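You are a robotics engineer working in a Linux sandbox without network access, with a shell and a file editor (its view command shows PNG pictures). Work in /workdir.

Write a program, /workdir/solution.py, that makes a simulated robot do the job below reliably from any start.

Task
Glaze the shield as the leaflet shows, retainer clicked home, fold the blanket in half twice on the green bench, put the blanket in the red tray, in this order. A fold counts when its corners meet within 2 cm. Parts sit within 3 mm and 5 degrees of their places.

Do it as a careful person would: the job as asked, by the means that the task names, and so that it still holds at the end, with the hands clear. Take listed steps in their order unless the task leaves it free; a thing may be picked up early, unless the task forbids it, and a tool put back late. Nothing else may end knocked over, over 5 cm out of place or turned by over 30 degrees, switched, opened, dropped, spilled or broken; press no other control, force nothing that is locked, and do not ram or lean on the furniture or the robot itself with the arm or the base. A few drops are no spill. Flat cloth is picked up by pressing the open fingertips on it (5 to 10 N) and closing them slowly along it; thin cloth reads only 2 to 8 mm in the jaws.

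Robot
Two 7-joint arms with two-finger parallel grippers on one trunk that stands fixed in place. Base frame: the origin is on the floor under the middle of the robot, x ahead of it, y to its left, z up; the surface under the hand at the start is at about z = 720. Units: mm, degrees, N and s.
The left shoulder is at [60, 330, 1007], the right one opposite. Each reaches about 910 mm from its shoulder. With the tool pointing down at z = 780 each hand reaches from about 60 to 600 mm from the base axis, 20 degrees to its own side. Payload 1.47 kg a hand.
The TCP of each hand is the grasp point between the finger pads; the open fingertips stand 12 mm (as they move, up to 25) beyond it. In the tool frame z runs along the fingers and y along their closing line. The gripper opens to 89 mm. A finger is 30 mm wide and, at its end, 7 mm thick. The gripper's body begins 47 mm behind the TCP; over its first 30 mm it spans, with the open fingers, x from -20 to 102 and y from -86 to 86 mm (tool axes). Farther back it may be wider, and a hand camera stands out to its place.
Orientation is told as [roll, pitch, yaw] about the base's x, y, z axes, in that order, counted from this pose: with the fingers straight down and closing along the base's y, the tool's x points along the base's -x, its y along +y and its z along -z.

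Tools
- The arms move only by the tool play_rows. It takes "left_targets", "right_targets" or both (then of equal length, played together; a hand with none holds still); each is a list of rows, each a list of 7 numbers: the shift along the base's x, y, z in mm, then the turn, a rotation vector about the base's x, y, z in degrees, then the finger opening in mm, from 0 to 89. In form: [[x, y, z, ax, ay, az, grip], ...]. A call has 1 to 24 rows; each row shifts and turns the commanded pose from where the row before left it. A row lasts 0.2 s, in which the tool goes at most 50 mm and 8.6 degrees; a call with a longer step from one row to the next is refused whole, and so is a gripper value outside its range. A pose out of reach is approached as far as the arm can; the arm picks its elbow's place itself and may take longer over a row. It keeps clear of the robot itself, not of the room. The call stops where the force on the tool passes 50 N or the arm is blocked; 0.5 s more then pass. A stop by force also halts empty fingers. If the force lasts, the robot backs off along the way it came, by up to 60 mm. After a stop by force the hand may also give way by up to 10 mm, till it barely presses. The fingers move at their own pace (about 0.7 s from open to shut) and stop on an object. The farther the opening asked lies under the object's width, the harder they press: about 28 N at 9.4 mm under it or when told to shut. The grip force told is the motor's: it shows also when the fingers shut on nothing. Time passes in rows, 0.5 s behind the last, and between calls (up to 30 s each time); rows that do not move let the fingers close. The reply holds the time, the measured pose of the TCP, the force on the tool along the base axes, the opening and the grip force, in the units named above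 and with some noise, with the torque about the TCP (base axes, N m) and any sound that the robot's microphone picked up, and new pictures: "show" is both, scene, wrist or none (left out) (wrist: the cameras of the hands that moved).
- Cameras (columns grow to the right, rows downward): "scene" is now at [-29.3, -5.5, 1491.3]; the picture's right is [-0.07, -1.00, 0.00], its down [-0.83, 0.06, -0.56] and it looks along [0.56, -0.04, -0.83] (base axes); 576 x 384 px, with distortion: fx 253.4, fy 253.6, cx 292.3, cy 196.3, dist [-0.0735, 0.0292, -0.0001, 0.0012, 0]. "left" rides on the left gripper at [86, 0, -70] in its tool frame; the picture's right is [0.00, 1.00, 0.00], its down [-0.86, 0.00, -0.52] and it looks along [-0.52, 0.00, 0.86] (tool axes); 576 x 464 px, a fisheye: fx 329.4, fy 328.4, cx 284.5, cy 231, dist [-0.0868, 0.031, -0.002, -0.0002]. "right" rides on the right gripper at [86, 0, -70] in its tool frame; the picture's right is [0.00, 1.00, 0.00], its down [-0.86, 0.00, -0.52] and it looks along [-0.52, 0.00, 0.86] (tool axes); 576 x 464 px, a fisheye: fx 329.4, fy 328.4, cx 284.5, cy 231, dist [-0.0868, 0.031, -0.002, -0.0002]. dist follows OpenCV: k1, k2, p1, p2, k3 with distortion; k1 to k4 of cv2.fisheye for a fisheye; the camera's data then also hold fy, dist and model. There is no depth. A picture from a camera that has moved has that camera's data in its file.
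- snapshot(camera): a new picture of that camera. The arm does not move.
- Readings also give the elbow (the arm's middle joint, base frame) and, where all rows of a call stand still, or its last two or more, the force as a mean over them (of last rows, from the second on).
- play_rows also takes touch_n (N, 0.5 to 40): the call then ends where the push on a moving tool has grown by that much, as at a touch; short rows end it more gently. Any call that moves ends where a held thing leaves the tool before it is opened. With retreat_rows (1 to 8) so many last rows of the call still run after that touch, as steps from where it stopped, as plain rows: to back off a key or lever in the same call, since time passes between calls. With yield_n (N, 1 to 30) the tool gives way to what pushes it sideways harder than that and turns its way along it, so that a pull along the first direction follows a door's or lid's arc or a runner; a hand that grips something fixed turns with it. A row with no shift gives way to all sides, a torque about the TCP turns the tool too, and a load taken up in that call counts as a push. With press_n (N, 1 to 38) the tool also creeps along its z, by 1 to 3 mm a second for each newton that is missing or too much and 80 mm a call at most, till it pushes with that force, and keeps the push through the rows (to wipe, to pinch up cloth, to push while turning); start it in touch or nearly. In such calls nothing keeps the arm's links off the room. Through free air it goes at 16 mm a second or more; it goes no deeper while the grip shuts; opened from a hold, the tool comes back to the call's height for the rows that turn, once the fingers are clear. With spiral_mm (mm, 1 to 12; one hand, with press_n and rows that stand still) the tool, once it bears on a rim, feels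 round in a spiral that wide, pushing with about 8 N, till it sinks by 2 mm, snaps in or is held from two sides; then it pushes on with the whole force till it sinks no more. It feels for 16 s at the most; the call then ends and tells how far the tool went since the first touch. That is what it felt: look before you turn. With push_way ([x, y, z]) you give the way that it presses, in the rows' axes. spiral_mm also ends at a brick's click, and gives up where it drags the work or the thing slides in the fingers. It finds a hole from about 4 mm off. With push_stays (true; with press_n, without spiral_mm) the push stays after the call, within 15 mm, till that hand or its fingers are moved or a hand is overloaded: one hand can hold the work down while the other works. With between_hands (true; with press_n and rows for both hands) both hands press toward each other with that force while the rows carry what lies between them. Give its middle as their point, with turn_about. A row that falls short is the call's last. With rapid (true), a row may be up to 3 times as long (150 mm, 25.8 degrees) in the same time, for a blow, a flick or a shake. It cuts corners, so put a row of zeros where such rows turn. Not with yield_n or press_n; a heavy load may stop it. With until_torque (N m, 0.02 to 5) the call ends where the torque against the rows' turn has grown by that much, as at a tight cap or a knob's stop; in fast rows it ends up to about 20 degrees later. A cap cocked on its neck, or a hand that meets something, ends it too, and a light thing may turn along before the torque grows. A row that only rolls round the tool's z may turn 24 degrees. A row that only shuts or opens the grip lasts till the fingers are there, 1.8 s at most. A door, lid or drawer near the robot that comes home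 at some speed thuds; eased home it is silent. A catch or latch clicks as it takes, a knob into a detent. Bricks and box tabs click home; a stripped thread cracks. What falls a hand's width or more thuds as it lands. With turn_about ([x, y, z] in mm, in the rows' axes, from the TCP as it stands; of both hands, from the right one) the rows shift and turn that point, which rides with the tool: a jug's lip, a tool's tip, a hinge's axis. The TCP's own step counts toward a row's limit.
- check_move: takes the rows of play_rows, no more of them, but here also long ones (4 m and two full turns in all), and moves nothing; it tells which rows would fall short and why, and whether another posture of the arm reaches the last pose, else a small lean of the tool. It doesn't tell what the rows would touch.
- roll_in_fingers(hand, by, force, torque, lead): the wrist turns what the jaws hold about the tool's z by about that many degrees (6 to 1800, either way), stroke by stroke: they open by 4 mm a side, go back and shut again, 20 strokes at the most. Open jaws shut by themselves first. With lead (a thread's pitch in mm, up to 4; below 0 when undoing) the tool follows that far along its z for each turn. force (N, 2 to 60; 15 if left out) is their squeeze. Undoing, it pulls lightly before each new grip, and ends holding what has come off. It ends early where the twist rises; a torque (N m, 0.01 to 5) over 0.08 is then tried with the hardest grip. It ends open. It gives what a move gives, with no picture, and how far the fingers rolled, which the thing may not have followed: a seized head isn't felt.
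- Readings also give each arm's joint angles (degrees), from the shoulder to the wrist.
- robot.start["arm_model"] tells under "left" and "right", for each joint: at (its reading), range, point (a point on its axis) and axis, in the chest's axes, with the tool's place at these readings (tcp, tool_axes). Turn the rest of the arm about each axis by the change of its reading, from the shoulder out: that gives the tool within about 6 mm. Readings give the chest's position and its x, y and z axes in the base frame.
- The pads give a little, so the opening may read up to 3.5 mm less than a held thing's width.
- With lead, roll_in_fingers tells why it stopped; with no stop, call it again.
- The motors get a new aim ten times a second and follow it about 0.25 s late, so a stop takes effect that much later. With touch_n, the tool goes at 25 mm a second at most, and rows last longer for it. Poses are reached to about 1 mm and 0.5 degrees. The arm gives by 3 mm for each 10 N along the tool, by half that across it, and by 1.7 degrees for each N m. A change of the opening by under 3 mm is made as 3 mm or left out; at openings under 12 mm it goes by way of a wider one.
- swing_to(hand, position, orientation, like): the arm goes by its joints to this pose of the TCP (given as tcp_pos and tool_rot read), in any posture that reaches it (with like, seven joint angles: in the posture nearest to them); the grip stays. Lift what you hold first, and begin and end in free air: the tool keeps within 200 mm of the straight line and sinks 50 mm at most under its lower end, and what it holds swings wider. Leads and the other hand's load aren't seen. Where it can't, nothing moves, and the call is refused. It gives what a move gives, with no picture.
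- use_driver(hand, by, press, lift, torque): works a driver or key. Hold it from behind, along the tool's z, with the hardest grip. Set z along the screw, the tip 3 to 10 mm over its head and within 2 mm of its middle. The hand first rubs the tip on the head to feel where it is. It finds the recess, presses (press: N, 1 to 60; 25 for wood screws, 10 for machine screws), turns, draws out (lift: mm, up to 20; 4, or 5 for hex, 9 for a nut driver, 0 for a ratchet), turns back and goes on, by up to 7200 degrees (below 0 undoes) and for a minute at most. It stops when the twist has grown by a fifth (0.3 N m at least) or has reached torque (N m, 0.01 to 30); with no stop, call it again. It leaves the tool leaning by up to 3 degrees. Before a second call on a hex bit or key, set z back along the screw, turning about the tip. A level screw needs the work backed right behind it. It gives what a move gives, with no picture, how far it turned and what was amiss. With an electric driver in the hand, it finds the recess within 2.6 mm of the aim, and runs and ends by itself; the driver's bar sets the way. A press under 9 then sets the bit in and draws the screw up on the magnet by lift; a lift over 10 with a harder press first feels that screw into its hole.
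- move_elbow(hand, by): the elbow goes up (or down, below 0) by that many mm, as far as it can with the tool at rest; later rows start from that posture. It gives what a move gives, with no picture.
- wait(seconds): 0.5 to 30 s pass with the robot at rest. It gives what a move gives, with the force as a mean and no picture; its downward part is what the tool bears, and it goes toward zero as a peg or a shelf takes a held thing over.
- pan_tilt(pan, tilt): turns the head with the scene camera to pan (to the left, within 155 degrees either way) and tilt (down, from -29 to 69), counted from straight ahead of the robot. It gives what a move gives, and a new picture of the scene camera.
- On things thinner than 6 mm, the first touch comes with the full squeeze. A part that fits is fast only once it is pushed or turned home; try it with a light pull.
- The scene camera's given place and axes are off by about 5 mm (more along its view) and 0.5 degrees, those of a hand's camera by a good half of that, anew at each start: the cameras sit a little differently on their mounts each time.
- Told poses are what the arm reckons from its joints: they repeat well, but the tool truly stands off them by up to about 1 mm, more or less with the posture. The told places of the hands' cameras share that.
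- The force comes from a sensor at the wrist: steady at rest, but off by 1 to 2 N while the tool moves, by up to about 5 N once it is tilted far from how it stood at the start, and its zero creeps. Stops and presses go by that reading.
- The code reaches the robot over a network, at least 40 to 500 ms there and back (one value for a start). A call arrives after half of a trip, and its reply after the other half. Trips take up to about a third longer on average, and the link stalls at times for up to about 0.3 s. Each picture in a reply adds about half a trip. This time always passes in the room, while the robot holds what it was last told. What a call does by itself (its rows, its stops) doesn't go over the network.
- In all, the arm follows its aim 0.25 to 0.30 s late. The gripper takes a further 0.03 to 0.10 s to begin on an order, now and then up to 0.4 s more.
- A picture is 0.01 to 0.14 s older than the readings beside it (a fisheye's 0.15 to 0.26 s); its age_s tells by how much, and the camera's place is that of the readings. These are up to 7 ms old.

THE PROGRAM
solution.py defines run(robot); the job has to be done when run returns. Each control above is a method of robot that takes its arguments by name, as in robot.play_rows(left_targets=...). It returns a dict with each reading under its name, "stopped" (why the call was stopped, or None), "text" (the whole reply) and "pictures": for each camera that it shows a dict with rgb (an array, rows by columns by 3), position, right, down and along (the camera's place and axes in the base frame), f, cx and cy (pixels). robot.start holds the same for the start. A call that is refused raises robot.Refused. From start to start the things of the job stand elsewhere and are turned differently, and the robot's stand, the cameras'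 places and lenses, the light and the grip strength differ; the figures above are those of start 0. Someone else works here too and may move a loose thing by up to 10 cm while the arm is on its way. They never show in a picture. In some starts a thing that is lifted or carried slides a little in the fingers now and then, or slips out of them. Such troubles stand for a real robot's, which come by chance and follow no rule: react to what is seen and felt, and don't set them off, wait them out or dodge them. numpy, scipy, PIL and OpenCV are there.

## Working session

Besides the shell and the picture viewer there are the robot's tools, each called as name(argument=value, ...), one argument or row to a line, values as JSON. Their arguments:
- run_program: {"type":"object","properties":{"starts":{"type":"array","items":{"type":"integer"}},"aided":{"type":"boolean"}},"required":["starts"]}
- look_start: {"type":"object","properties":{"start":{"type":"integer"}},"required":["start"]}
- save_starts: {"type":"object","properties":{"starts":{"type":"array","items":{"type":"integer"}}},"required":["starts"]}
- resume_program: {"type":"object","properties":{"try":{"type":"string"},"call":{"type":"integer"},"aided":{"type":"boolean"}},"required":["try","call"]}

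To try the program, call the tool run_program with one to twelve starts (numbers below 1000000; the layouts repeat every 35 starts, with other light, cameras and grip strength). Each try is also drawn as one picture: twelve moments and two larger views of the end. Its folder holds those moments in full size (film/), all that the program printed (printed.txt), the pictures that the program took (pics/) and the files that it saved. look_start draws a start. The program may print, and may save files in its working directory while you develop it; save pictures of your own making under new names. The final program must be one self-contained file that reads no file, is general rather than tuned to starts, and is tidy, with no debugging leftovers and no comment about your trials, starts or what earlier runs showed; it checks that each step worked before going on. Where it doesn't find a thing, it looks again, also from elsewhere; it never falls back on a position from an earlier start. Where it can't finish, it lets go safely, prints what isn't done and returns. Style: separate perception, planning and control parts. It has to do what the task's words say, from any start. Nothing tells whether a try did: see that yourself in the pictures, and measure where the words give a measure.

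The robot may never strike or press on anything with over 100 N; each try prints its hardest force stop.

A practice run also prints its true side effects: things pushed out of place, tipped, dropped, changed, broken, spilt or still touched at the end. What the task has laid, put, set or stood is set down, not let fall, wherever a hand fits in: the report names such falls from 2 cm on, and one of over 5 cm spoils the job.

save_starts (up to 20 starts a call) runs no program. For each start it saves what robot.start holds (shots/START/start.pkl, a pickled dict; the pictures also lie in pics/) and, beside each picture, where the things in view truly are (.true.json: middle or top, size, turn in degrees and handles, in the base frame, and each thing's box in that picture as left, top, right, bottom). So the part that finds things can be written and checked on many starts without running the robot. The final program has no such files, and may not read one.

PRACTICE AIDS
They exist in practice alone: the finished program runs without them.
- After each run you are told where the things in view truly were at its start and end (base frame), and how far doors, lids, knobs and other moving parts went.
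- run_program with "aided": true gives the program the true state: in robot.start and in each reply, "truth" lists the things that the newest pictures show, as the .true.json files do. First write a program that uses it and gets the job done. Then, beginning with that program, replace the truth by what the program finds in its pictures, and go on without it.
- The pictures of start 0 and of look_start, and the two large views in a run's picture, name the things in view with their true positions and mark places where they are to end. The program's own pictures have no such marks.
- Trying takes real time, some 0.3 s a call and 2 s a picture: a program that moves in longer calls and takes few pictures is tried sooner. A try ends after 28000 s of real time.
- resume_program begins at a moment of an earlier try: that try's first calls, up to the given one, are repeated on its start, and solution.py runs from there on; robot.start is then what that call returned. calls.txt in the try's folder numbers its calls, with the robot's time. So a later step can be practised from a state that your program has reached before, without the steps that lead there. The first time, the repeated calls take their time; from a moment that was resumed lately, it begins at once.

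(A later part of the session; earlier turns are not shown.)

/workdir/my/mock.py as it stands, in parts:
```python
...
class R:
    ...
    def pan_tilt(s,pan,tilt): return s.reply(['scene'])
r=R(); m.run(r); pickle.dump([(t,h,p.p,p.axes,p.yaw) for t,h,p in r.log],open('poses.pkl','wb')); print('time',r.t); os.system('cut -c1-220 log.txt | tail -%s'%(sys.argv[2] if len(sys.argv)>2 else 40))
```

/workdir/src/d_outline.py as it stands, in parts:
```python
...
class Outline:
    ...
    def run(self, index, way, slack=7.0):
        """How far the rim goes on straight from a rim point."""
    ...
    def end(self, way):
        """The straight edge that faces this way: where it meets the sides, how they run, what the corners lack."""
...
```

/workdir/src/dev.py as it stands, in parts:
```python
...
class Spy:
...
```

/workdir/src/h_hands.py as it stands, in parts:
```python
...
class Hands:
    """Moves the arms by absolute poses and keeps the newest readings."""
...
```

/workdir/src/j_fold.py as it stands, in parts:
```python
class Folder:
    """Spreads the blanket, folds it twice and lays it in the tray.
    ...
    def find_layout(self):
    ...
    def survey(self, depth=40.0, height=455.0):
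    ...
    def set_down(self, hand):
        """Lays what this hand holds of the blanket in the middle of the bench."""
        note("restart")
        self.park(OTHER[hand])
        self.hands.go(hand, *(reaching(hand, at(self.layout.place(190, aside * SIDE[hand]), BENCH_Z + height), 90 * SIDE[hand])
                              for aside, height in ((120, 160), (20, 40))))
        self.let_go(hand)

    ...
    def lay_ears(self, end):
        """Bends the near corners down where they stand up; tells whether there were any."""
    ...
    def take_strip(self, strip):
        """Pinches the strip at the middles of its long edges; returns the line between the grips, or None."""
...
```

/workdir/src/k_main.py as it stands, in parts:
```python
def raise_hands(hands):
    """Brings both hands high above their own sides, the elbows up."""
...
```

```bash
cd /workdir; cut -d' ' -f1 /tmp/mock_start0/log.txt | sort | uniq -c | sort -rn | head -30; grep -E "^(ear|retry|ROUND|square|patch)" /tmp/mock_start0/log.txt | head -12; timeout 500 python3 my/mock.py 0 0 2>&1 | sort | uniq -c | sort -rn | head -5
cat > /tmp/t1.py <<'EOF'
import re
src=open('/workdir/my/mock.py').read().replace("r=R(); m.run(r)","""r=R(); r.shapes=[]; r.cloth=np.array([(15,-195),(405,-195),(405,195),(15,195)],float)+r.o; r.stage=3
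H=m.Hands(m.Spy(r)); m.raise_hands(H); F=m.Folder(H); F.find_layout(); o=F.survey(); F.ear_at2=F.ear_at
F.ear_at=lambda h,c: F.ear_at2(h,c)+(9 if h=='right' else 0)
print(F.lay_ears(o.end(180)), F.slant); r.cloth=np.array([(35,-195),(230,-195),(230,195),(35,195)])+r.o; r.stage=-20
print(F.take_strip(F.survey(30,380).patch))
F.set_down('left')""")
exec(src)
EOF
python3 /tmp/t1.py 0 30
```

```text
    216 together
    198 pinch
    113 peel
     85 ##
     72 stretched
     69 end
     11 restart
      4 measured
      4 inserted
      4 grip
      4 felt
      4 carry
      4 candidates
      4 ATTEMPT
      3 RISE
      1 square
      1 press
      1 pocket
      1 layout
      1 fingers
      1 far
      1 calibrated
      1 S
      1 GLAZED
      1 FINISHED
square [196.5 196.5 195.8 196.9] [1.7 2.4 2.  1.8]
      1 time 3640.999999999969
      1 Not done: folding the blanket and laying it in the tray (the blanket could not be folded neatly in time)Traceback (most recent call last):
  File "/tmp/t1.py", line 8, in <module>
    exec(src)
    ~~~~^^^^^
  File "<string>", line 97, in <module>
  File "/workdir/solution.py", line 1762, in lay_ears
    ears = [hand for hand in HANDS if not hindered({hand: corner_grip(end, hand)}, self.layout)
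                                                          ~~~~~~~~~~~^^^^^^^^^^^
  File "/workdir/solution.py", line 885, in corner_grip
    inward = unit(end.sides[hand] + inward_of(end, hand))
                  ^^^^^^^^^
AttributeError: 'NoneType' object has no attribute 'sides'
```

```bash
cd /workdir; sed -i 's/^print(F.lay_ears(o.end(180)), F.slant)/print(F.layout, o.area, o.end(180), o.seen.mean()); cv2.imwrite("\/workdir\/my\/t.png", m.draw(o)); print(F.lay_ears(o.end(180)), F.slant)/' /tmp/t1.py; python3 /tmp/t1.py 0 30 2>&1 | head -3; grep -E "^(end|layout|far)" /tmp/mock_start0/log.txt | head
```

```text
Layout(front=np.float64(293.99999999999994), left=np.float64(101.00000000000006), tray=Patch(centre=array([ 559.5, -409.5]), axis=array([0., 1.]), size=array([270., 270.]), fill=np.float64(0.998641975308642))) 144121.5 None 0.8533834586466166
Traceback (most recent call last):
  File "/tmp/t1.py", line 8, in <module>
layout Layout(front=np.float64(293.99999999999994), left=np.float64(101.00000000000006), tray=Patch(centre=array([ 559.5, -409.5]), axis=array([0., 1.]), size=array([270., 270.]), fill=np.float64(0.998641975308642)))
```

View /workdir/my/t.png

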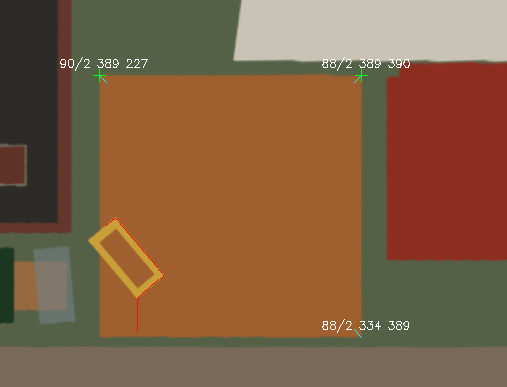

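```bash
cd /workdir; sed -i 's/r=R(); r.shapes=\[\];/r=R(); r.shapes=[]; r.parts[3][1]=m.Box.level(m.at(S+(-99,0),747),90,m.PART_SIZE["retainer"]);/' /tmp/t1.py; python3 /tmp/t1.py 0 30 2>&1 | cut -c1-200
```

```text
layout Layout(front=np.float64(293.99999999999994), left=np.float64(201.00000000000006), tray=Patch(centre=array([ 559.5, -409.5]), axis=array([0., 1.]), size=array([270., 270.]), fill=np.float64(0.99
## survey call 9 t 19.10 w 0 [[0, 0, 0], [0, 0, 0], [0, 0, 0], [0, 0, 0]] [0, 0, 0, 0, 0, 0] [396. 393.] 0.99
## survey call 10 t 21.40 w 1 [[0, 0, 0], [0, 0, 0], [0, 0, 0], [0, 0, 0]] [0, 0, 0, 0, 0, 0] [171. 171.] 1.00
ear 1.20 left 1
## survey call 12 t 25.20 w 1 [[0, 0, 0], [0, 0, 0], [0, 0, 0], [0, 0, 0]] [0, 0, 0, 0, 0, 0] [171. 170.] 0.99
ear 0.50 right 1
## survey call 19 t 37.50 w 1 [[0, 0, 0], [0, 0, 0], [0, 0, 0], [0, 0, 0]] [0, 0, 0, 0, 0, 0] [393.  199.5] 0.99
pinch [('left', [508.0, -43.0, 743.0], [0.0, 0.0], 3.2), ('right', [355.0, -43.0, 743.0], [0.0, 0.0], 3.2)]
## smoothed call 29 t 53.90 w 1 [[0, 0, 0], [0, 0, 0], [0, 0, 0], [0, 0, 0]] [0, 0, 0, 0, 0, 0]
## survey call 31 t 58.70 w 1 [[0, 0, 0], [0, 0, 0], [0, 0, 0], [0, 0, 0]] [0, 0, 0, 0, 0, 0] [393.  199.5] 0.99
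retry [393.  199.5] 0.989
pinch [('left', [508.0, -36.0, 743.0], [0.0, 0.0], 3.2), ('right', [355.0, -36.0, 743.0], [0.0, 0.0], 3.2)]
## smoothed call 41 t 75.10 w 1 [[0, 0, 0], [0, 0, 0], [0, 0, 0], [0, 0, 0]] [0, 0, 0, 0, 0, 0]
## survey call 43 t 79.90 w 1 [[0, 0, 0], [0, 0, 0], [0, 0, 0], [0, 0, 0]] [0, 0, 0, 0, 0, 0] [393.  199.5] 0.99
retry [393.  199.5] 0.989
pinch [('left', [508.0, -45.0, 743.0], [0.0, 0.0], 3.2), ('right', [360.0, -45.0, 743.0], [0.0, 0.0], 3.2)]
## smoothed call 53 t 96.30 w 1 [[0, 0, 0], [0, 0, 0], [0, 0, 0], [0, 0, 0]] [0, 0, 0, 0, 0, 0]
## survey call 55 t 101.10 w 2 [[0, 0, 0], [0, 0, 0], [0, 0, 0], [0, 0, 0]] [0, 0, 0, 0, 0, 0] [393.  199.5] 0.99
retry [393.  199.5] 0.989
pinch [('left', [508.0, -34.0, 743.0], [0.0, 0.0], 3.2), ('right', [360.0, -34.0, 743.0], [0.0, 0.0], 3.2)]
## smoothed call 65 t 117.50 w 2 [[0, 0, 0], [0, 0, 0], [0, 0, 0], [0, 0, 0]] [0, 0, 0, 0, 0, 0]
## survey call 67 t 122.30 w 2 [[0, 0, 0], [0, 0, 0], [0, 0, 0], [0, 0, 0]] [0, 0, 0, 0, 0, 0] [393.  199.5] 0.99
retry [393.  199.5] 0.989
restart
Layout(front=np.float64(293.99999999999994), left=np.float64(201.00000000000006), tray=Patch(centre=array([ 559.5, -409.5]), axis=array([0., 1.]), size=array([270., 270.]), fill=np.float64(0.998641975
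True -1
None
time 128.00000000000003
```

run_program(
  starts=[140,156,123,124,125,126,135,136,137,138,139,145],
  aided=true,
)

```text
start 140: the program ran to its end; ended at 855 s after 370 calls; force stops 0; side effects: none; picture: runs/042_start140/film.png
truly, at the start (base frame, mm): cover lens middle [377.0, 225.0, 733.0], turned -5.0 degrees; cover lens middle [385.0, 390.0, 733.0], turned 0.0 degrees; filter lens middle [394.0, 313.0, 733.0], turned -3.0 degrees; lens retainer middle [421.0, 121.0, 726.0], turned 42.0 degrees; blanket middle [597.0, -117.0, 742.0], its own corners [[621.0, -40.0, 721.0], [708.0, -153.0, 722.0], [467.0, -163.0, 721.0], [516.0, -3.0, 721.0]], 23% lying open; green bench top [645.0, -20.0, 720.0], turned -90.0 degrees; blanket tray top [560.0, -410.0, 724.0], turned -90.0 degrees; hand shield middle [656.0, 315.0, 744.0], turned -90.0 degrees; red tray middle [560.0, -410.0, 737.0], turned -90.0 degrees
truly, at the end (base frame, mm): cover lens middle [552.0, 309.0, 739.0], turned -89.0 degrees; filter lens middle [553.0, 309.0, 736.0], turned -89.0 degrees; lens retainer middle [553.0, 310.0, 747.0], turned -89.0 degrees; blanket middle [555.0, -398.0, 729.0], its own corners [[652.0, -489.0, 725.0], [627.0, -483.0, 725.0], [618.0, -497.0, 726.0], [616.0, -496.0, 728.0]], 25% lying open; green bench top [645.0, -20.0, 720.0], turned -90.0 degrees; blanket tray top [560.0, -410.0, 724.0], turned -90.0 degrees; hand shield middle [652.0, 312.0, 744.0], turned -89.0 degrees; red tray middle [560.0, -410.0, 737.0], turned -90.0 degrees
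The shield is glazed and the folded blanket lies in the tray.

start 156: the program ran to its end; ended at 744 s after 295 calls; force stops 0; side effects: none; picture: runs/042_start156/film.png
truly, at the start (base frame, mm): cover lens middle [431.0, 316.0, 733.0], turned -4.0 degrees; cover lens middle [446.0, 489.0, 733.0], turned 3.0 degrees; filter lens middle [439.0, 411.0, 733.0], turned 6.0 degrees; lens retainer middle [544.0, 231.0, 726.0], turned -10.0 degrees; blanket middle [550.0, -10.0, 738.0], its own corners [[575.0, 53.0, 721.0], [670.0, -49.0, 724.0], [468.0, -87.0, 721.0], [444.0, 103.0, 722.0]], 33% lying open; green bench top [695.0, 80.0, 720.0], turned -90.0 degrees; blanket tray top [610.0, -310.0, 724.0], turned -90.0 degrees; hand shield middle [706.0, 415.0, 744.0], turned -90.0 degrees
truly, at the end (base frame, mm): cover lens middle [604.0, 410.0, 739.0], turned -88.0 degrees; filter lens middle [605.0, 410.0, 736.0], turned -88.0 degrees; lens retainer middle [605.0, 410.0, 747.0], turned -88.0 degrees; blanket middle [614.0, -305.0, 728.0], its own corners [[698.0, -409.0, 729.0], [706.0, -400.0, 731.0], [713.0, -391.0, 725.0], [692.0, -407.0, 732.0]], 26% lying open; green bench top [695.0, 80.0, 720.0], turned -90.0 degrees; blanket tray top [610.0, -310.0, 724.0], turned -90.0 degrees; hand shield middle [704.0, 413.0, 744.0], turned -88.0 degrees; red tray middle [610.0, -310.0, 737.0], turned -90.0 degrees; leaflet middle [863.0, -244.0, 853.0], turned -91.0 degrees
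The shield is glazed and the folded blanket lies in the tray.

start 123: the program ran to its end; ended at 709 s after 324 calls; force stops 0; side effects: none; picture: runs/042_start123/film.png
truly, at the start (base frame, mm): cover lens middle [487.0, 317.0, 733.0], turned -11.0 degrees; cover lens middle [486.0, 486.0, 733.0], turned 9.0 degrees; filter lens middle [487.0, 410.0, 733.0], turned -2.0 degrees; lens retainer middle [457.0, 173.0, 726.0], turned -78.0 degrees; blanket middle [645.0, -19.0, 739.0], its own corners [[686.0, 68.0, 721.0], [775.0, -52.0, 721.0], [537.0, -53.0, 721.0], [591.0, 109.0, 722.0]], 30% lying open; green bench top [745.0, 80.0, 720.0], turned -90.0 degrees; blanket tray top [660.0, -310.0, 724.0], turned -90.0 degrees; red tray middle [660.0, -310.0, 737.0], turned -90.0 degrees
truly, at the end (base frame, mm): cover lens middle [655.0, 414.0, 739.0], turned -90.0 degrees; filter lens middle [656.0, 414.0, 736.0], turned -90.0 degrees; lens retainer middle [655.0, 414.0, 747.0], turned -90.0 degrees; blanket middle [663.0, -311.0, 727.0], its own corners [[753.0, -414.0, 729.0], [752.0, -411.0, 727.0], [753.0, -403.0, 725.0], [747.0, -405.0, 738.0]], 26% lying open; green bench top [745.0, 80.0, 720.0], turned -90.0 degrees; blanket tray top [660.0, -310.0, 724.0], turned -90.0 degrees; hand shield middle [754.0, 414.0, 744.0], turned -90.0 degrees; red tray middle [660.0, -310.0, 737.0], turned -90.0 degrees; leaflet middle [940.0, -246.0, 853.0], turned -100.0 degrees
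The shield is glazed and the folded blanket lies in the tray.

start 124: the program ran to its end; ended at 561 s after 251 calls; force stops 0; side effects: none; picture: runs/042_start124/film.png
truly, at the start (base frame, mm): cover lens middle [383.0, 367.0, 733.0], turned 7.0 degrees; cover lens middle [383.0, 546.0, 733.0], turned 4.0 degrees; filter lens middle [388.0, 461.0, 733.0], turned 2.0 degrees; lens retainer middle [409.0, 277.0, 726.0], turned 21.0 degrees; blanket middle [497.0, 33.0, 741.0], its own corners [[524.0, 112.0, 721.0], [610.0, -9.0, 721.0], [387.0, -23.0, 721.0], [421.0, 143.0, 722.0]], 26% lying open; green bench top [645.0, 130.0, 720.0], turned -90.0 degrees; blanket tray top [560.0, -260.0, 724.0], turned -90.0 degrees; hand shield middle [656.0, 465.0, 744.0], turned -90.0 degrees; red tray middle [560.0, -260.0, 737.0], turned -90.0 degrees
truly, at the end (base frame, mm): cover lens middle [555.0, 462.0, 739.0], turned -89.0 degrees; filter lens middle [555.0, 462.0, 736.0], turned -89.0 degrees; lens retainer middle [555.0, 462.0, 747.0], turned -89.0 degrees; blanket middle [565.0, -244.0, 732.0], its own corners [[646.0, -348.0, 729.0], [645.0, -339.0, 731.0], [648.0, -336.0, 725.0], [646.0, -344.0, 726.0]], 25% lying open; green bench top [645.0, 130.0, 720.0], turned -90.0 degrees; blanket tray top [560.0, -260.0, 724.0], turned -90.0 degrees; hand shield middle [654.0, 464.0, 744.0], turned -89.0 degrees; red tray middle [560.0, -260.0, 737.0], turned -90.0 degrees; leaflet middle [838.0, -170.0, 853.0], turned -86.0 degrees
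The shield is glazed and the folded blanket lies in the tray.

start 125: the program ran to its end; ended at 682 s after 268 calls; force stops 0; side effects: none; picture: runs/042_start125/film.png
truly, at the start (base frame, mm): cover lens middle [385.0, 320.0, 733.0], turned 0.0 degrees; cover lens middle [385.0, 490.0, 733.0], turned 0.0 degrees; filter lens middle [384.0, 409.0, 733.0], turned 7.0 degrees; lens retainer middle [512.0, 239.0, 726.0], turned -10.0 degrees; blanket middle [600.0, 6.0, 743.0], its own corners [[673.0, 61.0, 721.0], [706.0, -71.0, 721.0], [493.0, -58.0, 721.0], [582.0, 140.0, 723.0]], 25% lying open; green bench top [645.0, 80.0, 720.0], turned -90.0 degrees; blanket tray top [560.0, -310.0, 724.0], turned -90.0 degrees; hand shield middle [656.0, 415.0, 744.0], turned -90.0 degrees
truly, at the end (base frame, mm): cover lens middle [552.0, 410.0, 739.0], turned -89.0 degrees; filter lens middle [553.0, 410.0, 736.0], turned -89.0 degrees; lens retainer middle [552.0, 410.0, 747.0], turned -89.0 degrees; blanket middle [567.0, -309.0, 728.0], its own corners [[655.0, -400.0, 725.0], [652.0, -409.0, 725.0], [652.0, -414.0, 731.0], [654.0, -405.0, 731.0]], 26% lying open; green bench top [645.0, 80.0, 720.0], turned -90.0 degrees; blanket tray top [560.0, -310.0, 724.0], turned -90.0 degrees; hand shield middle [651.0, 413.0, 744.0], turned -89.0 degrees; red tray middle [560.0, -310.0, 737.0], turned -90.0 degrees; leaflet middle [872.0, -238.0, 853.0], turned -85.0 degrees
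The shield is glazed and the folded blanket lies in the tray.

start 126: the program ran to its end; ended at 823 s after 321 calls; force stops 0; side effects: none; picture: runs/042_start126/film.png
truly, at the start (base frame, mm): cover lens middle [495.0, 324.0, 733.0], turned 10.0 degrees; cover lens middle [475.0, 487.0, 733.0], turned 13.0 degrees; filter lens middle [481.0, 408.0, 733.0], turned -2.0 degrees; lens retainer middle [544.0, 221.0, 726.0], turned -1.0 degrees; blanket middle [658.0, -24.0, 739.0], its own corners [[679.0, 34.0, 721.0], [774.0, -75.0, 722.0], [546.0, -92.0, 721.0], [609.0, 80.0, 747.0]], 31% lying open; green bench top [745.0, 80.0, 720.0], turned -90.0 degrees; blanket tray top [660.0, -310.0, 724.0], turned -90.0 degrees; hand shield middle [756.0, 415.0, 744.0], turned -90.0 degrees; red tray middle [660.0, -310.0, 737.0], turned -90.0 degrees
truly, at the end (base frame, mm): cover lens middle [655.0, 412.0, 739.0], turned -89.0 degrees; filter lens middle [656.0, 411.0, 736.0], turned -89.0 degrees; lens retainer middle [655.0, 411.0, 747.0], turned -89.0 degrees; blanket middle [654.0, -297.0, 728.0], its own corners [[749.0, -384.0, 725.0], [745.0, -395.0, 725.0], [744.0, -396.0, 726.0], [741.0, -391.0, 732.0]], 26% lying open; green bench top [745.0, 80.0, 720.0], turned -90.0 degrees; blanket tray top [660.0, -310.0, 724.0], turned -90.0 degrees; hand shield middle [754.0, 413.0, 744.0], turned -89.0 degrees; red tray middle [660.0, -310.0, 737.0], turned -90.0 degrees; leaflet middle [950.0, -255.0, 853.0], turned -88.0 degrees
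The shield is glazed and the folded blanket lies in the tray.

start 135: the program ran to its end; ended at 648 s after 282 calls; force stops 0; side effects: none; picture: runs/042_start135/film.png
truly, at the start (base frame, mm): cover lens middle [477.0, 372.0, 733.0], turned -8.0 degrees; cover lens middle [475.0, 545.0, 733.0], turned -8.0 degrees; filter lens middle [488.0, 457.0, 733.0], turned 2.0 degrees; lens retainer middle [610.0, 255.0, 726.0], turned -18.0 degrees; blanket middle [681.0, 56.0, 743.0], its own corners [[725.0, 141.0, 721.0], [799.0, 22.0, 727.0], [599.0, -29.0, 721.0], [586.0, 132.0, 721.0]], 23% lying open; green bench top [745.0, 130.0, 720.0], turned -90.0 degrees; blanket tray top [660.0, -260.0, 724.0], turned -90.0 degrees; hand shield middle [756.0, 465.0, 744.0], turned -90.0 degrees
truly, at the end (base frame, mm): cover lens middle [653.0, 461.0, 739.0], turned -89.0 degrees; filter lens middle [654.0, 462.0, 736.0], turned -89.0 degrees; lens retainer middle [653.0, 462.0, 747.0], turned -89.0 degrees; blanket middle [662.0, -264.0, 727.0], its own corners [[743.0, -369.0, 726.0], [745.0, -367.0, 725.0], [751.0, -358.0, 725.0], [742.0, -364.0, 731.0]], 26% lying open; green bench top [745.0, 130.0, 720.0], turned -90.0 degrees; blanket tray top [660.0, -261.0, 724.0], turned -90.0 degrees; hand shield middle [752.0, 463.0, 744.0], turned -89.0 degrees; red tray middle [660.0, -261.0, 737.0], turned -90.0 degrees
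The shield is glazed and the folded blanket lies in the tray.

start 136: the program ran to its end; ended at 750 s after 274 calls; force stops 0; side effects: none; picture: runs/042_start136/film.png
truly, at the start (base frame, mm): cover lens middle [445.0, 364.0, 733.0], turned 1.0 degrees; cover lens middle [435.0, 540.0, 733.0], turned 0.0 degrees; filter lens middle [439.0, 454.0, 733.0], turned -10.0 degrees; lens retainer middle [522.0, 269.0, 726.0], turned 92.0 degrees; blanket middle [574.0, 51.0, 739.0], its own corners [[589.0, 113.0, 721.0], [695.0, 23.0, 723.0], [476.0, -27.0, 721.0], [426.0, 134.0, 722.0]], 30% lying open; green bench top [695.0, 130.0, 720.0], turned -90.0 degrees; blanket tray top [610.0, -260.0, 724.0], turned -90.0 degrees; red tray middle [610.0, -260.0, 737.0], turned -90.0 degrees
truly, at the end (base frame, mm): cover lens middle [604.0, 461.0, 739.0], turned -89.0 degrees; filter lens middle [604.0, 461.0, 736.0], turned -89.0 degrees; lens retainer middle [604.0, 461.0, 747.0], turned 91.0 degrees; blanket middle [622.0, -264.0, 727.0], its own corners [[719.0, -353.0, 725.0], [706.0, -359.0, 738.0], [709.0, -367.0, 729.0], [710.0, -361.0, 728.0]], 26% lying open; green bench top [695.0, 130.0, 720.0], turned -90.0 degrees; blanket tray top [610.0, -260.0, 724.0], turned -90.0 degrees; hand shield middle [702.0, 463.0, 744.0], turned -89.0 degrees; red tray middle [610.0, -260.0, 737.0], turned -90.0 degrees; leaflet middle [887.0, -163.0, 853.0], turned -94.0 degrees
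The shield is glazed and the folded blanket lies in the tray.

start 137: the program ran to its end; ended at 1688 s after 778 calls; force stops 0; side effects: none; picture: runs/042_start137/film.png
truly, at the start (base frame, mm): cover lens middle [387.0, 217.0, 733.0], turned 3.0 degrees; cover lens middle [385.0, 390.0, 733.0], turned 0.0 degrees; filter lens middle [390.0, 300.0, 733.0], turned -6.0 degrees; lens retainer middle [327.0, 72.0, 726.0], turned 87.0 degrees; blanket middle [618.0, -26.0, 743.0], its own corners [[667.0, 26.0, 721.0], [731.0, -83.0, 733.0], [505.0, -90.0, 721.0], [546.0, 92.0, 725.0]], 23% lying open; green bench top [645.0, -20.0, 720.0], turned -90.0 degrees; blanket tray top [560.0, -410.0, 724.0], turned -90.0 degrees; hand shield middle [656.0, 315.0, 744.0], turned -90.0 degrees; red tray middle [560.0, -410.0, 737.0], turned -90.0 degrees
truly, at the end (base frame, mm): cover lens middle [543.0, 304.0, 739.0], turned -88.0 degrees; filter lens middle [543.0, 304.0, 736.0], turned -88.0 degrees; lens retainer middle [542.0, 304.0, 747.0], turned -88.0 degrees; blanket middle [502.0, -39.0, 721.0], its own corners [[307.0, 158.0, 721.0], [311.0, -219.0, 740.0], [692.0, -240.0, 724.0], [677.0, 132.0, 721.0]], 99% lying open; green bench top [645.0, -20.0, 720.0], turned -90.0 degrees; blanket tray top [560.0, -410.0, 724.0], turned -90.0 degrees; red tray middle [560.0, -410.0, 737.0], turned -90.0 degrees
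Not done: folding the blanket and laying it in the tray (time)

start 138: the program ran to its end; ended at 598 s after 269 calls; force stops 0; side effects: none; picture: runs/042_start138/film.png
truly, at the start (base frame, mm): cover lens middle [488.0, 364.0, 733.0], turned 2.0 degrees; cover lens middle [481.0, 535.0, 733.0], turned 8.0 degrees; filter lens middle [489.0, 456.0, 733.0], turned 7.0 degrees; lens retainer middle [489.0, 259.0, 726.0], turned -162.0 degrees; blanket middle [715.0, 65.0, 742.0], its own corners [[725.0, 153.0, 721.0], [833.0, 63.0, 725.0], [626.0, -41.0, 721.0], [615.0, 133.0, 721.0]], 25% lying open; green bench top [745.0, 130.0, 720.0], turned -90.0 degrees; blanket tray top [660.0, -260.0, 724.0], turned -90.0 degrees
truly, at the end (base frame, mm): cover lens middle [656.0, 461.0, 739.0], turned -89.0 degrees; filter lens middle [656.0, 462.0, 736.0], turned -89.0 degrees; lens retainer middle [655.0, 462.0, 747.0], turned 91.0 degrees; blanket middle [663.0, -253.0, 727.0], its own corners [[755.0, -351.0, 725.0], [751.0, -345.0, 731.0], [760.0, -340.0, 725.0], [757.0, -347.0, 725.0]], 27% lying open; green bench top [745.0, 130.0, 720.0], turned -90.0 degrees; blanket tray top [660.0, -260.0, 724.0], turned -90.0 degrees; hand shield middle [754.0, 463.0, 744.0], turned -89.0 degrees; red tray middle [660.0, -260.0, 737.0], turned -90.0 degrees; leaflet middle [939.0, -177.0, 853.0], turned -91.0 degrees
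The shield is glazed and the folded blanket lies in the tray.

start 139: the program ran to its end; ended at 1458 s after 628 calls; force stops 0; side effects: none; picture: runs/042_start139/film.png
truly, at the start (base frame, mm): cover lens middle [381.0, 226.0, 733.0], turned 8.0 degrees; cover lens middle [385.0, 390.0, 733.0], turned 0.0 degrees; filter lens middle [389.0, 305.0, 733.0], turned -6.0 degrees; lens retainer middle [407.0, 139.0, 726.0], turned 14.0 degrees; blanket middle [506.0, -101.0, 742.0], its own corners [[521.0, -4.0, 721.0], [626.0, -101.0, 739.0], [418.0, -212.0, 721.0], [397.0, -22.0, 722.0]], 24% lying open; green bench top [645.0, -20.0, 720.0], turned -90.0 degrees; blanket tray top [560.0, -410.0, 724.0], turned -90.0 degrees; hand shield middle [656.0, 315.0, 744.0], turned -90.0 degrees
truly, at the end (base frame, mm): cover lens middle [555.0, 311.0, 739.0], turned -89.0 degrees; filter lens middle [555.0, 312.0, 736.0], turned -89.0 degrees; lens retainer middle [555.0, 312.0, 747.0], turned -89.0 degrees; blanket middle [563.0, -409.0, 728.0], its own corners [[658.0, -505.0, 725.0], [647.0, -508.0, 725.0], [653.0, -501.0, 735.0], [625.0, -466.0, 725.0]], 26% lying open; green bench top [645.0, -20.0, 720.0], turned -90.0 degrees; blanket tray top [560.0, -410.0, 724.0], turned -90.0 degrees; hand shield middle [654.0, 313.0, 744.0], turned -89.0 degrees; red tray middle [560.0, -410.0, 737.0], turned -90.0 degrees; leaflet middle [871.0, -307.0, 853.0], turned -84.0 degrees
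The shield is glazed and the folded blanket lies in the tray.

start 145: the program ran to its end; ended at 677 s after 257 calls; force stops 0; side effects: none; picture: runs/042_start145/film.png
truly, at the start (base frame, mm): cover lens middle [389.0, 227.0, 733.0], turned 1.0 degrees; cover lens middle [379.0, 389.0, 733.0], turned 8.0 degrees; filter lens middle [390.0, 299.0, 733.0], turned -3.0 degrees; lens retainer middle [560.0, 156.0, 726.0], turned 0.0 degrees; blanket middle [512.0, -114.0, 742.0], its own corners [[534.0, -61.0, 721.0], [631.0, -139.0, 721.0], [427.0, -201.0, 721.0], [432.0, -4.0, 721.0]], 25% lying open; green bench top [645.0, -20.0, 720.0], turned -90.0 degrees; blanket tray top [560.0, -410.0, 724.0], turned -90.0 degrees; hand shield middle [656.0, 315.0, 744.0], turned -90.0 degrees
truly, at the end (base frame, mm): cover lens middle [553.0, 309.0, 739.0], turned -89.0 degrees; filter lens middle [555.0, 309.0, 736.0], turned -89.0 degrees; lens retainer middle [554.0, 310.0, 747.0], turned -89.0 degrees; blanket middle [561.0, -401.0, 727.0], its own corners [[657.0, -489.0, 725.0], [653.0, -496.0, 725.0], [653.0, -501.0, 729.0], [654.0, -493.0, 730.0]], 26% lying open; green bench top [645.0, -20.0, 720.0], turned -90.0 degrees; blanket tray top [560.0, -410.0, 724.0], turned -90.0 degrees; hand shield middle [653.0, 312.0, 744.0], turned -89.0 degrees; red tray middle [560.0, -410.0, 737.0], turned -90.0 degrees; leaflet middle [831.0, -294.0, 853.0], turned -95.0 degrees
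The shield is glazed and the folded blanket lies in the tray.
```

```bash
cd /workdir; python3 my/cs.py 042 2>&1 | cut -c1-220; python3 my/pk2.py 042
```

```text
123 glazed 0)] 301.10 w 529 e0 e397 
   #250 w1369 sq [395.4 399.9 397.2 392.6] [6. 4. 3.8 7. ] z[1, 2, 6, 7] d8 ear 6.36 ear 3.94 
   #260 w1413 sq [399. 396.7 398.8 392.3] [9.5 4.6 5. 6.3] z[1, 2, 6, 8] d12 
      #274 w1525 patch [405.1 205.2] 0.969 gaps [398, 5, 387, 9, 396, 389] z[1, 1, 7, 10] 
      #294 w1724 patch [207. 207.] 0.963 gaps [7, 10, 5, 9, 14, 5] z[5, 3, 1, 14] ROUND 0 True True ledge 8.40 
      #322 w2050 patch [209.2 204.5] 0.967 gaps [3, 8, 6, 10, 11, 7] z[9, 7, 5, 18] FINISHED 2052
124 glazed 0)] 188.10 w 334 e0 e392 clear ['right'] 
   #177 w1049 sq [391.1 400.9 396. 396.7] [5.5 3.7 6.5 4.3] z[1, 1, 1, 4] d7 ear 5.17 ear 1.57 
   #187 w1082 sq [393.6 400. 393.4 397.2] [10.9 2.6 5.3 5.4] z[1, 1, 1, 4] d11 
      #201 w1182 patch [405. 204.] 0.973 gaps [11, 386, 5, 395, 397, 384] z[1, 3, 2, 1] 
      #221 w1494 patch [207.8 205.7] 0.957 gaps [6, 10, 15, 5, 16, 8] z[3, 7, 1, 1] ROUND 0 True True ledge 5.20 
      #249 w1677 patch [208.7 201. ] 0.923 gaps [9, 4, 8, 4, 12, 5] z[9, 11, 5, 6] FINISHED 1678
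125 glazed 0)] 222.30 w 380 e0 e0 e393 
   #194 w1489 sq [392.1 396.9 390.9 391.8] [2.7 5.2 6.4 5.5] z[6, 1, 1, 6] d-4 ear 8.68 ear 6.00 
   #204 w1527 sq [397. 394.5 392.4 391.7] [8.3 6.3 5.5 5.2] z[6, 1, 1, 1] d-2 
      #218 w1621 patch [403.5 205.5] 0.964 gaps [4, 394, 6, 385, 391, 388] z[7, 2, 3, 3] 
      #238 w1803 patch [207.2 206.3] 0.965 gaps [17, 9, 2, 16, 14, 7] z[1, 1, 6, 7] ROUND 0 True True ledge 5.30 
      #266 w2224 patch [204.6 204.2] 0.953 gaps [9, 5, 9, 5, 14, 4] z[5, 5, 11, 11] FINISHED 2227
126 glazed 0)] 292.40 w 476 e0 peel [ peel [ e0 e0 e386 
   #247 w1824 sq [390.7 394.4 389.3 392.7] [0.6 3.3 3.9 3.6] z[1, 1, 3, 12] d-6 ear 8.76 ear 2.94 
   #257 w1888 sq [396. 391.1 391.2 391.3] [9.5 4.8 4.2 2.8] z[1, 1, 3, 1] d-3 
      #271 w2128 patch [403.5 205.5] 0.959 gaps [3, 394, 5, 387, 392, 389] z[2, 1, 1, 3] 
      #291 w2576 patch [207.  205.8] 0.965 gaps [15, 11, 4, 11, 11, 7] z[1, 1, 3, 10] ROUND 0 True True ledge 5.70 
      #319 w2764 patch [210.3 208.7] 0.971 gaps [11, 1, 5, 10, 13, 5] z[5, 5, 6, 12] FINISHED 2766
135 glazed 0)] 185.80 w 303 e0 e401 clear ['left'] e0 e394 
   #215 w1460 sq [392.9 400.6 395.2 396.7] [ 8.1 4.1 4.5 10.2] z[1, 1, 1, 1] d6 ear 4.32 ear 2.76 
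      #233 w1541 patch [402.  205.5] 0.969 gaps [396, 4, 387, 10, 396, 387] z[1, 1, 2, 3] 
      #253 w1716 patch [206.8 206. ] 0.968 gaps [5, 7, 6, 2, 8, 6] z[2, 1, 1, 6] ROUND 0 True True ledge 7.20 
      #280 w2039 patch [205.2 203.3] 0.960 gaps [2, 10, 10, 5, 13, 4] z[6, 5, 5, 11] FINISHED 2041
136 glazed 0)] 304.70 w 486 e0 e393 
   #199 w1422 sq [386.8 398.2 396.1 394.8] [8.1 2.2 5.2 6.3] z[1, 14, 1, 7] d10 ear 7.51 ear 4.60 
   #209 w1468 sq [389.6 397.3 394.8 395.3] [9.2 3.3 4.5 6.1] z[1, 8, 1, 7] d8 
      #223 w1558 patch [402.9 204.6] 0.967 gaps [386, 11, 395, 6, 397, 384] z[3, 10, 1, 1] 
      #243 w1769 patch [207. 207.] 0.956 gaps [9, 8, 8, 12, 17, 6] z[1, 13, 5, 3] ROUND 0 True True ledge 5.60 
      #272 w2206 patch [204.9 202. ] 0.955 gaps [14, 8, 6, 12, 17, 4] z[5, 18, 9, 8] FINISHED 2209
137 glazed )] 866.60 w 1416 e0 e0 peel [372. e390 
   #549 w2607 sq [387.4 397. 395. 395.7] [6.5 1.7 5.1 1.9] z[1, 1, 1, 13] d12 ear 3.32 ear 2.70 
      #566 w2690 patch [404.8 204.4] 0.967 gaps [388, 13, 398, 2, 399, 387] z[2, 1, 1, 1] 
      #586 w2873 patch [221.6 208.3] 0.932 gaps [16, 26, 29, 10, 39, 6] z[1, 2, 1, 1] ROUND 0 True False e0 peel [550.7 e0 e398 
   #716 w4103 sq [384.4 399. 394. 388.5] [ 6.3 4.7 2.9 18.2] z[7, 1, 1, 13] d43 
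   #776 w4445 sq [390.5 395.9 396. 394.5] [ 3.7 9.9 22.8 5.9] z[1, 20, 4, 1] d46 FINISHED 4447
138 glazed 0)] 219.50 w 346 e0 e396 
   #195 w1167 sq [385.7 401.5 397.4 398.1] [6.8 2.9 3.1 2.9] z[5, 1, 6, 9] d9 ear 4.78 ear 5.56 
   #205 w1224 sq [388.2 402. 395.2 399.2] [8.6 3.1 3. 3.3] z[5, 1, 6, 9] d11 
      #219 w1360 patch [407.6 204.6] 0.964 gaps [12, 386, 1, 399, 398, 387] z[1, 4, 9, 1] 
      #239 w1541 patch [207. 207.] 0.967 gaps [7, 8, 12, 5, 15, 4] z[2, 7, 1, 1] ROUND 0 True True ledge 6.00 
      #267 w1705 patch [206.4 206.1] 0.962 gaps [7, 10, 7, 4, 12, 6] z[5, 11, 5, 5] FINISHED 1706
139 glazed 0)] 182.00 w 297 e0 e0 e390 
   #194 w1366 sq [389.3 394.5 398.3 392.5] [ 4.6 4.9 2.2 13.3] z[8, 1, 1, 4] d13 
   #237 w1601 sq [387.2 400.8 397.2 389.8] [5.5 4.3 2.6 4.3] z[1, 17, 9, 10] d6 ear 1.65 ear 13.11 
   #247 w1631 sq [389.8 399.7 397.2 390.5] [5.8 3.8 1.7 3.5] z[1, 8, 9, 10] d3 
      #261 w1708 patch [405.7 205.4] 0.956 gaps [389, 5, 395, 4, 394, 390] z[3, 10, 1, 1] SMOOTH ROUND 0 True False e0 peel [643. peel [682.7 e0 e0 e386 
   #401 w3115 sq [386. 393. 396.5 398.4] [7.1 2.6 6.6 1.1] z[1, 10, 7, 27] d24 ear 5.14 ear 4.64 
   #411 w3146 sq [387.1 392.5 394.1 398.9] [12.1 3.7 6.2 1.4] z[1, 6, 7, 27] d30 
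      #425 w3238 patch [403.5 205.5] 0.964 gaps [12, 382, 1, 394, 394, 382] z[4, 11, 14, 1] SMOOTH ROUND 1 True False e0 e0 e389 
   #556 w4559 sq [391.7 393.2 391.4 395.1] [5. 2.7 7.4 3.1] z[4, 12, 6, 2] d10 ear 5.44 ear 4.83 
   #567 w4598 sq [397.6 390.5 390. 394.4] [9. 3.7 7. 3.6] z[4, 12, 5, 2] d7 
      #581 w4714 patch [406.5 204.8] 0.967 gaps [390, 2, 388, 4, 392, 386] z[3, 1, 6, 3] 
      #601 w4929 patch [208.5 207.8] 0.959 gaps [3, 9, 51, 49, 6, 48] z[1, 3, 7, 1] ROUND 2 True True ledge 8.00 
      #626 w5073 patch [205. 205.] 0.972 gaps [11, 9, 44, 51, 6, 47] z[5, 5, 15, 5] FINISHED 5074
140 glazed 0)] 187.80 w 307 e0 e395 
   #171 w1017 sq [391.3 400.6 396.4 397.2] [5.1 4.2 4.6 6.9] z[1, 1, 1, 1] d4 ear 2.74 ear 2.38 
      #188 w1153 patch [406.5 205.1] 0.960 gaps [397, 3, 389, 9, 397, 389] z[2, 1, 3, 3] 
      #208 w1478 patch [223.8 208.4] 0.927 gaps [24, 12, 12, 27, 36, 6] z[3, 2, 1, 16] ROUND 0 True False e0 e400 
   #293 w2318 sq [388.9 397.4 392.9 397.4] [3.2 6.4 5.4 5.6] z[1, 1, 1, 1] d6 ear 2.86 ear 5.00 
      #311 w2500 patch [405.  205.2] 0.959 gaps [386, 8, 397, 6, 394, 389] z[5, 2, 1, 3] SMOOTH 
      #343 w2814 patch [207.2 206.1] 0.966 gaps [10, 9, 7, 4, 11, 7] z[6, 1, 2, 5] ROUND 1 True True ledge 5.60 
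      #368 w2968 patch [207.  195.6] 0.929 gaps [25, 16, 2, 36, 34, 17] z[5, 5, 6, 8] FINISHED 2969
145 glazed 0)] 241.90 w 385 e0 e396 
   #192 w1272 sq [394.9 399.2 397.8 394.2] [8.4 5.4 6.7 7.1] z[1, 1, 1, 1] d8 ear 3.78 ear 3.08 
      #209 w1415 patch [405.8 206.2] 0.964 gaps [4, 396, 11, 388, 398, 386] z[3, 1, 1, 2] 
      #228 w1634 patch [209.3 208.6] 0.956 gaps [11, 8, 8, 9, 16, 10] z[1, 1, 5, 5] ROUND 0 True True ledge 6.10 
      #254 w1843 patch [205.8 205.5] 0.971 gaps [8, 5, 8, 5, 12, 3] z[5, 5, 9, 10] FINISHED 1846
156 glazed 0)] 270.10 w 451 e0 e0 e401 clear ['left'] 
   #228 w1655 sq [391. 399.9 394.3 395.6] [2.7 2.8 5.4 4.5] z[1, 12, 4, 2] d7 ear 1.40 ear 0.60 
      #245 w1747 patch [405.8 203.2] 0.965 gaps [395, 3, 392, 6, 396, 391] z[1, 1, 12, 3] 
      #265 w2161 patch [205.7 204.3] 0.970 gaps [4, 7, 9, 6, 10, 8] z[5, 4, 1, 8] ROUND 0 True True ledge 4.80 
      #293 w2531 patch [206.2 203.9] 0.939 gaps [12, 11, 26, 6, 23, 15] z[9, 11, 5, 12] FINISHED 2534

042_start123 294 NL=3 [8. 1. 2. 6.] F1 L[ 2. -9.] R[-5.  2.] [[4.0, 7.6], [5.5, 6.8]]
      [207. 207.] 0.963 rel FL: [ 2. -9.  9.] [ 6. -5. -2.] [  1. -14.  -4.] max3d 15 xy 14
      [209.2 204.5] 0.967 rel FL: [-6.  9.  9.] [-1.  3. -2.] [ 0. 11. -4.] max3d 14 xy 11
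042_start124 221 NL=1 [1. 1. 4. 1.] F1 L[ -4. -11.] R[-5. -2.] [[6.4, 7.6], [4.0, 6.4]]
      [207.8 205.7] 0.957 rel FL: [-2. -6.  4.] [ 5. -2. -2.] [ -1. -16.  -2.] max3d 16 xy 16
      [208.7 201. ] 0.923 rel FL: [-1.  9.  2.] [ 0.  4. -3.] [ 2. 12. -4.] max3d 13 xy 12
042_start125 238 NL=3 [1. 1. 1. 6.] F1 L[-2. -6.] R[-3.  3.] [[4.0, 7.3], [4.0, 5.0]]
      [207.2 206.3] 0.965 rel FL: [2. 2. 1.] [ 9.  2. -5.] [  3. -14.  -5.] max3d 17 xy 17
      [204.6 204.2] 0.953 rel FL: [2. 9. 0.] [ 0.  5. -6.] [ 3. 14. -6.] max3d 16 xy 14
042_start126 291 NL=3 [1. 3. 1. 1.] F1 L[ 0. -5.] R[-3.  2.] [[5.7, 5.3], [5.7, 4.2]]
      [207.  205.8] 0.965 rel FL: [4. 1. 7.] [11.  4. -2.] [  5. -10.  -2.] max3d 15 xy 15
      [210.3 208.7] 0.971 rel FL: [-3.  5.  6.] [ 1.  1. -1.] [ 5. 12. -1.] max3d 13 xy 13
042_start135 253 NL=3 [1. 1. 1. 1.] F1 L[-5. -9.] R[-4.  0.] [[5.2, 7.2], [5.2, 6.7]]
      [206.8 206. ] 0.968 rel FL: [-1. -2.  4.] [ 5. -2. -1.] [ 1. -8. -1.] max3d 8 xy 8
      [205.2 203.3] 0.960 rel FL: [-1.  5.  5.] [ 2.  2. -1.] [ 8. 11. -1.] max3d 14 xy 14
042_start136 243 NL=1 [8. 1. 7. 1.] F1 L[ -1. -11.] R[-6. -2.] [[5.6, 6.8], [5.2, 4.8]]
      [207. 207.] 0.956 rel FL: [-1. -8.  8.] [ 5. -7. -2.] [ -2. -17.  -4.] max3d 18 xy 17
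      [204.9 202. ] 0.955 rel FL: [-3.  8.  9.] [ 1.  6. -1.] [10. 14. -4.] max3d 19 xy 17
042_start137 586 NL=1 [ 1.  1. 13.  1.] F1 L[ -7. -11.] R[-2. -1.] [[4.1, 7.0], [5.5, 4.1]]
      [221.6 208.3] 0.932 rel FL: [-18. -19.   1.] [-16. -25.   0.] [-19. -35.   0.] max3d 40 xy 40
042_start138 239 NL=1 [1. 5. 9. 6.] F1 L[ -1. -12.] R[-1.  1.] [[5.2, 4.4], [5.2, 5.2]]
      [207. 207.] 0.967 rel FL: [ 2. -7.  5.] [ 4. -3. -1.] [  3. -15.  -1.] max3d 15 xy 15
      [206.4 206.1] 0.962 rel FL: [-4.  6.  6.] [2. 4. 0.] [ 5. 11.  0.] max3d 12 xy 12
042_start139 601 NL=2 [ 5. 12.  4.  2.] F1 L[-1.  2.] R[-2.  4.] [[5.2, 4.0], [4.0, 5.2]]
      [208.5 207.8] 0.959 rel FL: [-9. -3.  4.] [-3.  0. -2.] [ 24. -42.  -2.] max3d 51 xy 51
      [205. 205.] 0.972 rel FL: [ 6.  7. 10.] [11.  3.  0.] [-22.  42.   0.] max3d 51 xy 51
042_start140 208 NL=3 [1. 1. 1. 1.] F1 L[-5. -8.] R[-3.  0.] [[5.2, 6.8], [4.8, 4.4]]
      [223.8 208.4] 0.927 rel FL: [-16. -22.  13.] [-10. -22.  -1.] [-14. -34.  -2.] max3d 37 xy 37
042_start140 343 NL=0 [1. 1. 1. 1.] F1 L[-6. -3.] R[-3.  8.] [[7.2, 3.6], [6.0, 4.0]]
      [207.2 206.1] 0.966 rel FL: [-4. -2.  1.] [ 6.  4. -3.] [ 6. -5. -4.] max3d 12 xy 12
      [207.  195.6] 0.929 rel FL: [36.  7. -3.] [ 2. -1. -2.] [11. 13. -3.] max3d 37 xy 37
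042_start145 228 NL=3 [1. 1. 1. 1.] F1 L[ -5. -10.] R[-4. -2.] [[3.8, 6.4], [3.8, 6.1]]
      [209.3 208.6] 0.956 rel FL: [-4. -8.  0.] [ 6. -6. -4.] [  1. -16.  -4.] max3d 17 xy 16
      [205.8 205.5] 0.971 rel FL: [1. 8. 1.] [ 0.  5. -4.] [ 4. 12. -4.] max3d 13 xy 13
042_start156 265 NL=3 [ 2.  1. 12.  4.] F1 L[-5. -4.] R[-3. -1.] [[2.9, 7.7], [4.1, 6.0]]
      [205.7 204.3] 0.970 rel FL: [-6. -1.  3.] [ 2. -4. -1.] [ -3. -10.  -4.] max3d 12 xy 10
      [206.2 203.9] 0.939 rel FL: [-6.  2.  3.] [8. 9. 2.] [15. 18. -4.] max3d 27 xy 26
```

```bash
cd /workdir; python3 my/cr2.py 042; python3 my/st2.py 042 | cut -c1-250; grep -h "STOP" runs/042_start*/calls.log | grep -v "as much as was asked" | cut -c1-150 | sed 's/[0-9.]\+/N/g' | sort | uniq -c
```

```text
042_start140 1st R 3.2→3.2 L 5.2 [ +6 +19 len 396 L +5 177] [ +4 +23 len 384 L +2 181] top732.0 zR746.5 zL746.0 FR[0.3, -0.1, 2.0] x338 y-28 dt7.8
042_start139 1st R 4.0→4.0 L 5.2 [ +7 +20 len 389 L +7 176] [ +4 +21 len 387 L +5 177] top733.0 zR746.9 zL746.6 FR[0.2, 0.7, 1.3] x336 y-31 dt7.5
042_start138 1st R 4.4→4.4 L 5.2 [ +1 +22 len 397 L +2 180] [ +7 +23 len 386 L +7 180] top732.0 zR746.5 zL747.0 FR[0.1, 0.4, 0.9] x441 y123 dt7.7
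042_start139 1st R 4.4→4.4 L 5.6 [ -3 +18 len 393 L -5 177] [ -5 +21 len 387 L -8 180] top732.0 zR747.1 zL746.8 FR[0.2, 0.1, 1.1] x335 y-39 dt8.0
042_start126 1st R 5.7→5.3 L 5.7 [ +4 +20 len 394 L +5 178] [ +5 +21 len 386 L +7 179] top732.0 zR746.6 zL746.1 FR[-0.6, 0.3, 1.8] x437 y70 dt7.9
042_start145 1st R 6.4→6.4 L 3.8 [ -1 +20 len 395 L -1 178] [ +5 +24 len 387 L +5 182] top731.0 zR746.6 zL746.3 FR[0.2, -0.3, 1.0] x340 y-31 dt8.9
042_start136 1st R 6.8→6.8 L 5.6 [ +3 +19 len 393 L +3 176] [ +9 +22 len 386 L+11 180] top732.0 zR746.9 zL745.3 FR[1.2, -1.0, 2.4] x387 y115 dt7.8
042_start140 1st R 6.8→6.8 L 5.2 [ +3 +18 len 396 L +2 177] [ +8 +22 len 389 L +5 181] top740.0 zR746.2 zL746.1 FR[0.1, -0.6, 1.8] x336 y-33 dt7.6
042_start137 1st R 7.0→7.0 L 4.1 [ +2 +16 len 397 L +5 174] [ +8 +21 len 387 L +9 178] top735.0 zR746.8 zL744.5 FR[0.2, -0.5, 0.8] x336 y-27 dt7.4
042_start135 1st R 7.2→7.2 L 5.2 [ +2 +17 len 395 L +3 177] [ +6 +21 len 387 L +7 181] top732.0 zR746.7 zL745.7 FR[0.0, -0.5, 0.8] x436 y118 dt7.4
042_start125 1st R 7.3→7.3 L 4.0 [ +4 +19 len 394 L +3 177] [ +5 +21 len 385 L +5 180] top731.0 zR746.4 zL745.5 FR[0.3, -0.3, 2.0] x334 y64 dt7.8
042_start123 1st R 7.6→7.6 L 4.0 [ +3 +18 len 398 L +1 175] [ +7 +19 len 386 L +8 176] top732.0 zR746.7 zL746.2 FR[0.0, -0.8, 1.1] x434 y70 dt7.6
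042_start124 1st R 7.6→7.6 L 6.4 [ +2 +19 len 395 L +1 176] [ +8 +23 len 386 L +8 181] top732.0 zR746.8 zL745.5 FR[-0.1, -0.9, 1.6] x340 y120 dt7.8
042_start139 1st R 7.6→7.6 L 5.6 [ +5 +20 len 393 L +4 179] [+11 +19 len 381 L+11 177] top733.0 zR746.8 zL746.6 FR[-0.2, 0.0, 1.1] x336 y-27 dt7.4
042_start156 1st R 7.7→7.7 L 2.9 [ +5 +20 len 395 L +4 177] [ +7 +24 len 392 L +6 181] top732.0 zR746.7 zL745.7 FR[0.0, -0.5, 1.4] x388 y72 dt8.2
042_start140 2nd R 5.2→3.6 L 7.2 [ -1 +20 len 392 L -2 177] [ -4 +24 len 381 L -5 181] top731.0 zR746.3 zL745.9 FR[0.4, -0.6, 2.0] x337 y-29 dt7.6

042_start123 [4.0 7.6 +1 +6] [5.5 6.8 +1 +6] liftz [40. 28. 28. 30.] placed [159. 167. 162. 154.] end [ -9.   0.  -5. -14.]
042_start124 [6.4 7.6 +0 +7] [4.0 6.4 +0 +7] liftz [39. 27. 27. 28.] placed [161. 168. 166. 151.] end [ -6.   0.  -2. -16.]
042_start125 [4.0 7.3 +3 +4] [4.0 5.0 +3 +4] liftz [43. 35. 30. 35.] placed [164. 162. 164. 148.] end [  2.   0.   2. -14.]
042_start126 [5.7 5.3 +5 +6] [5.7 4.2 +5 +6] liftz [43. 37. 29. 31.] placed [161. 159. 163. 149.] end [  1.   0.   4. -10.]
042_start135 [5.2 7.2 +3 +7] [5.2 6.7 +3 +7] liftz [39. 27. 29. 29.] placed [164. 166. 164. 157.] end [-2.  0. -2. -8.]
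042_start136 [5.6 6.8 +2 +8] [5.2 4.8 +2 +8] liftz [42. 28. 31. 31.] placed [159. 167. 161. 151.] end [ -8.   0.  -7. -17.]
042_start137 [4.1 7.0 -3 +7] [5.5 4.1 -3 +7] liftz [39. 12. 31. 31.] placed [164. 184. 159. 148.] end [-19.   0. -25. -35.]
042_start138 [5.2 4.4 +2 +6] [5.2 5.2 +2 +6] liftz [47. 31. 31. 31.] placed [160. 165. 162. 152.] end [ -7.   0.  -3. -15.]
042_start139 [5.6 4.4 -5 -5] [5.2 14.0 -5 -5] [4.0 13.6 -5 -5] [2.4 2.4 +209 -148] [2.0 2.4 +183 -181] 
042_start139 [5.6 7.6 +4 +10] [5.2 11.2 +4 +10] [4.4 10.8 +4 +10] [2.4 2.4 +160 -193] [2.4 0.0 +178 -181] 
042_start139 [5.2 4.0 +7 +4] [4.0 5.2 +7 +4] liftz [43. 31. 27. 32.] placed [159. 162. 162. 120.] end [ -3.   0.   0. -42.]
042_start140 [5.2 6.8 +5 +7] [4.8 4.4 +5 +7] liftz [40. 13. 31. 32.] placed [159. 182. 160. 147.] end [-22.   0. -22. -34.]
042_start140 [5.2 3.2 +4 +2] [7.2 3.6 +2 +2] [6.0 4.0 +2 +2] liftz [42. 35. 28. 35.] placed [160. 160. 164. 156.] end [-2.  0.  4. -5.]
042_start145 [3.8 6.4 +0 +5] [3.8 6.1 +0 +5] liftz [43. 29. 30. 32.] placed [161. 168. 161. 151.] end [ -8.   0.  -6. -16.]
042_start156 [2.9 7.7 +4 +6] [4.1 6.0 +4 +6] liftz [39. 30. 31. 31.] placed [167. 167. 163. 157.] end [ -1.   0.  -4. -10.]
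     21     STOP stopped in row N (left hand): the held thing left the tool; the commanded pose is now the measured one
      1     STOP stopped in row N (right hand): the held thing left the tool; the commanded pose is now the measured one
```

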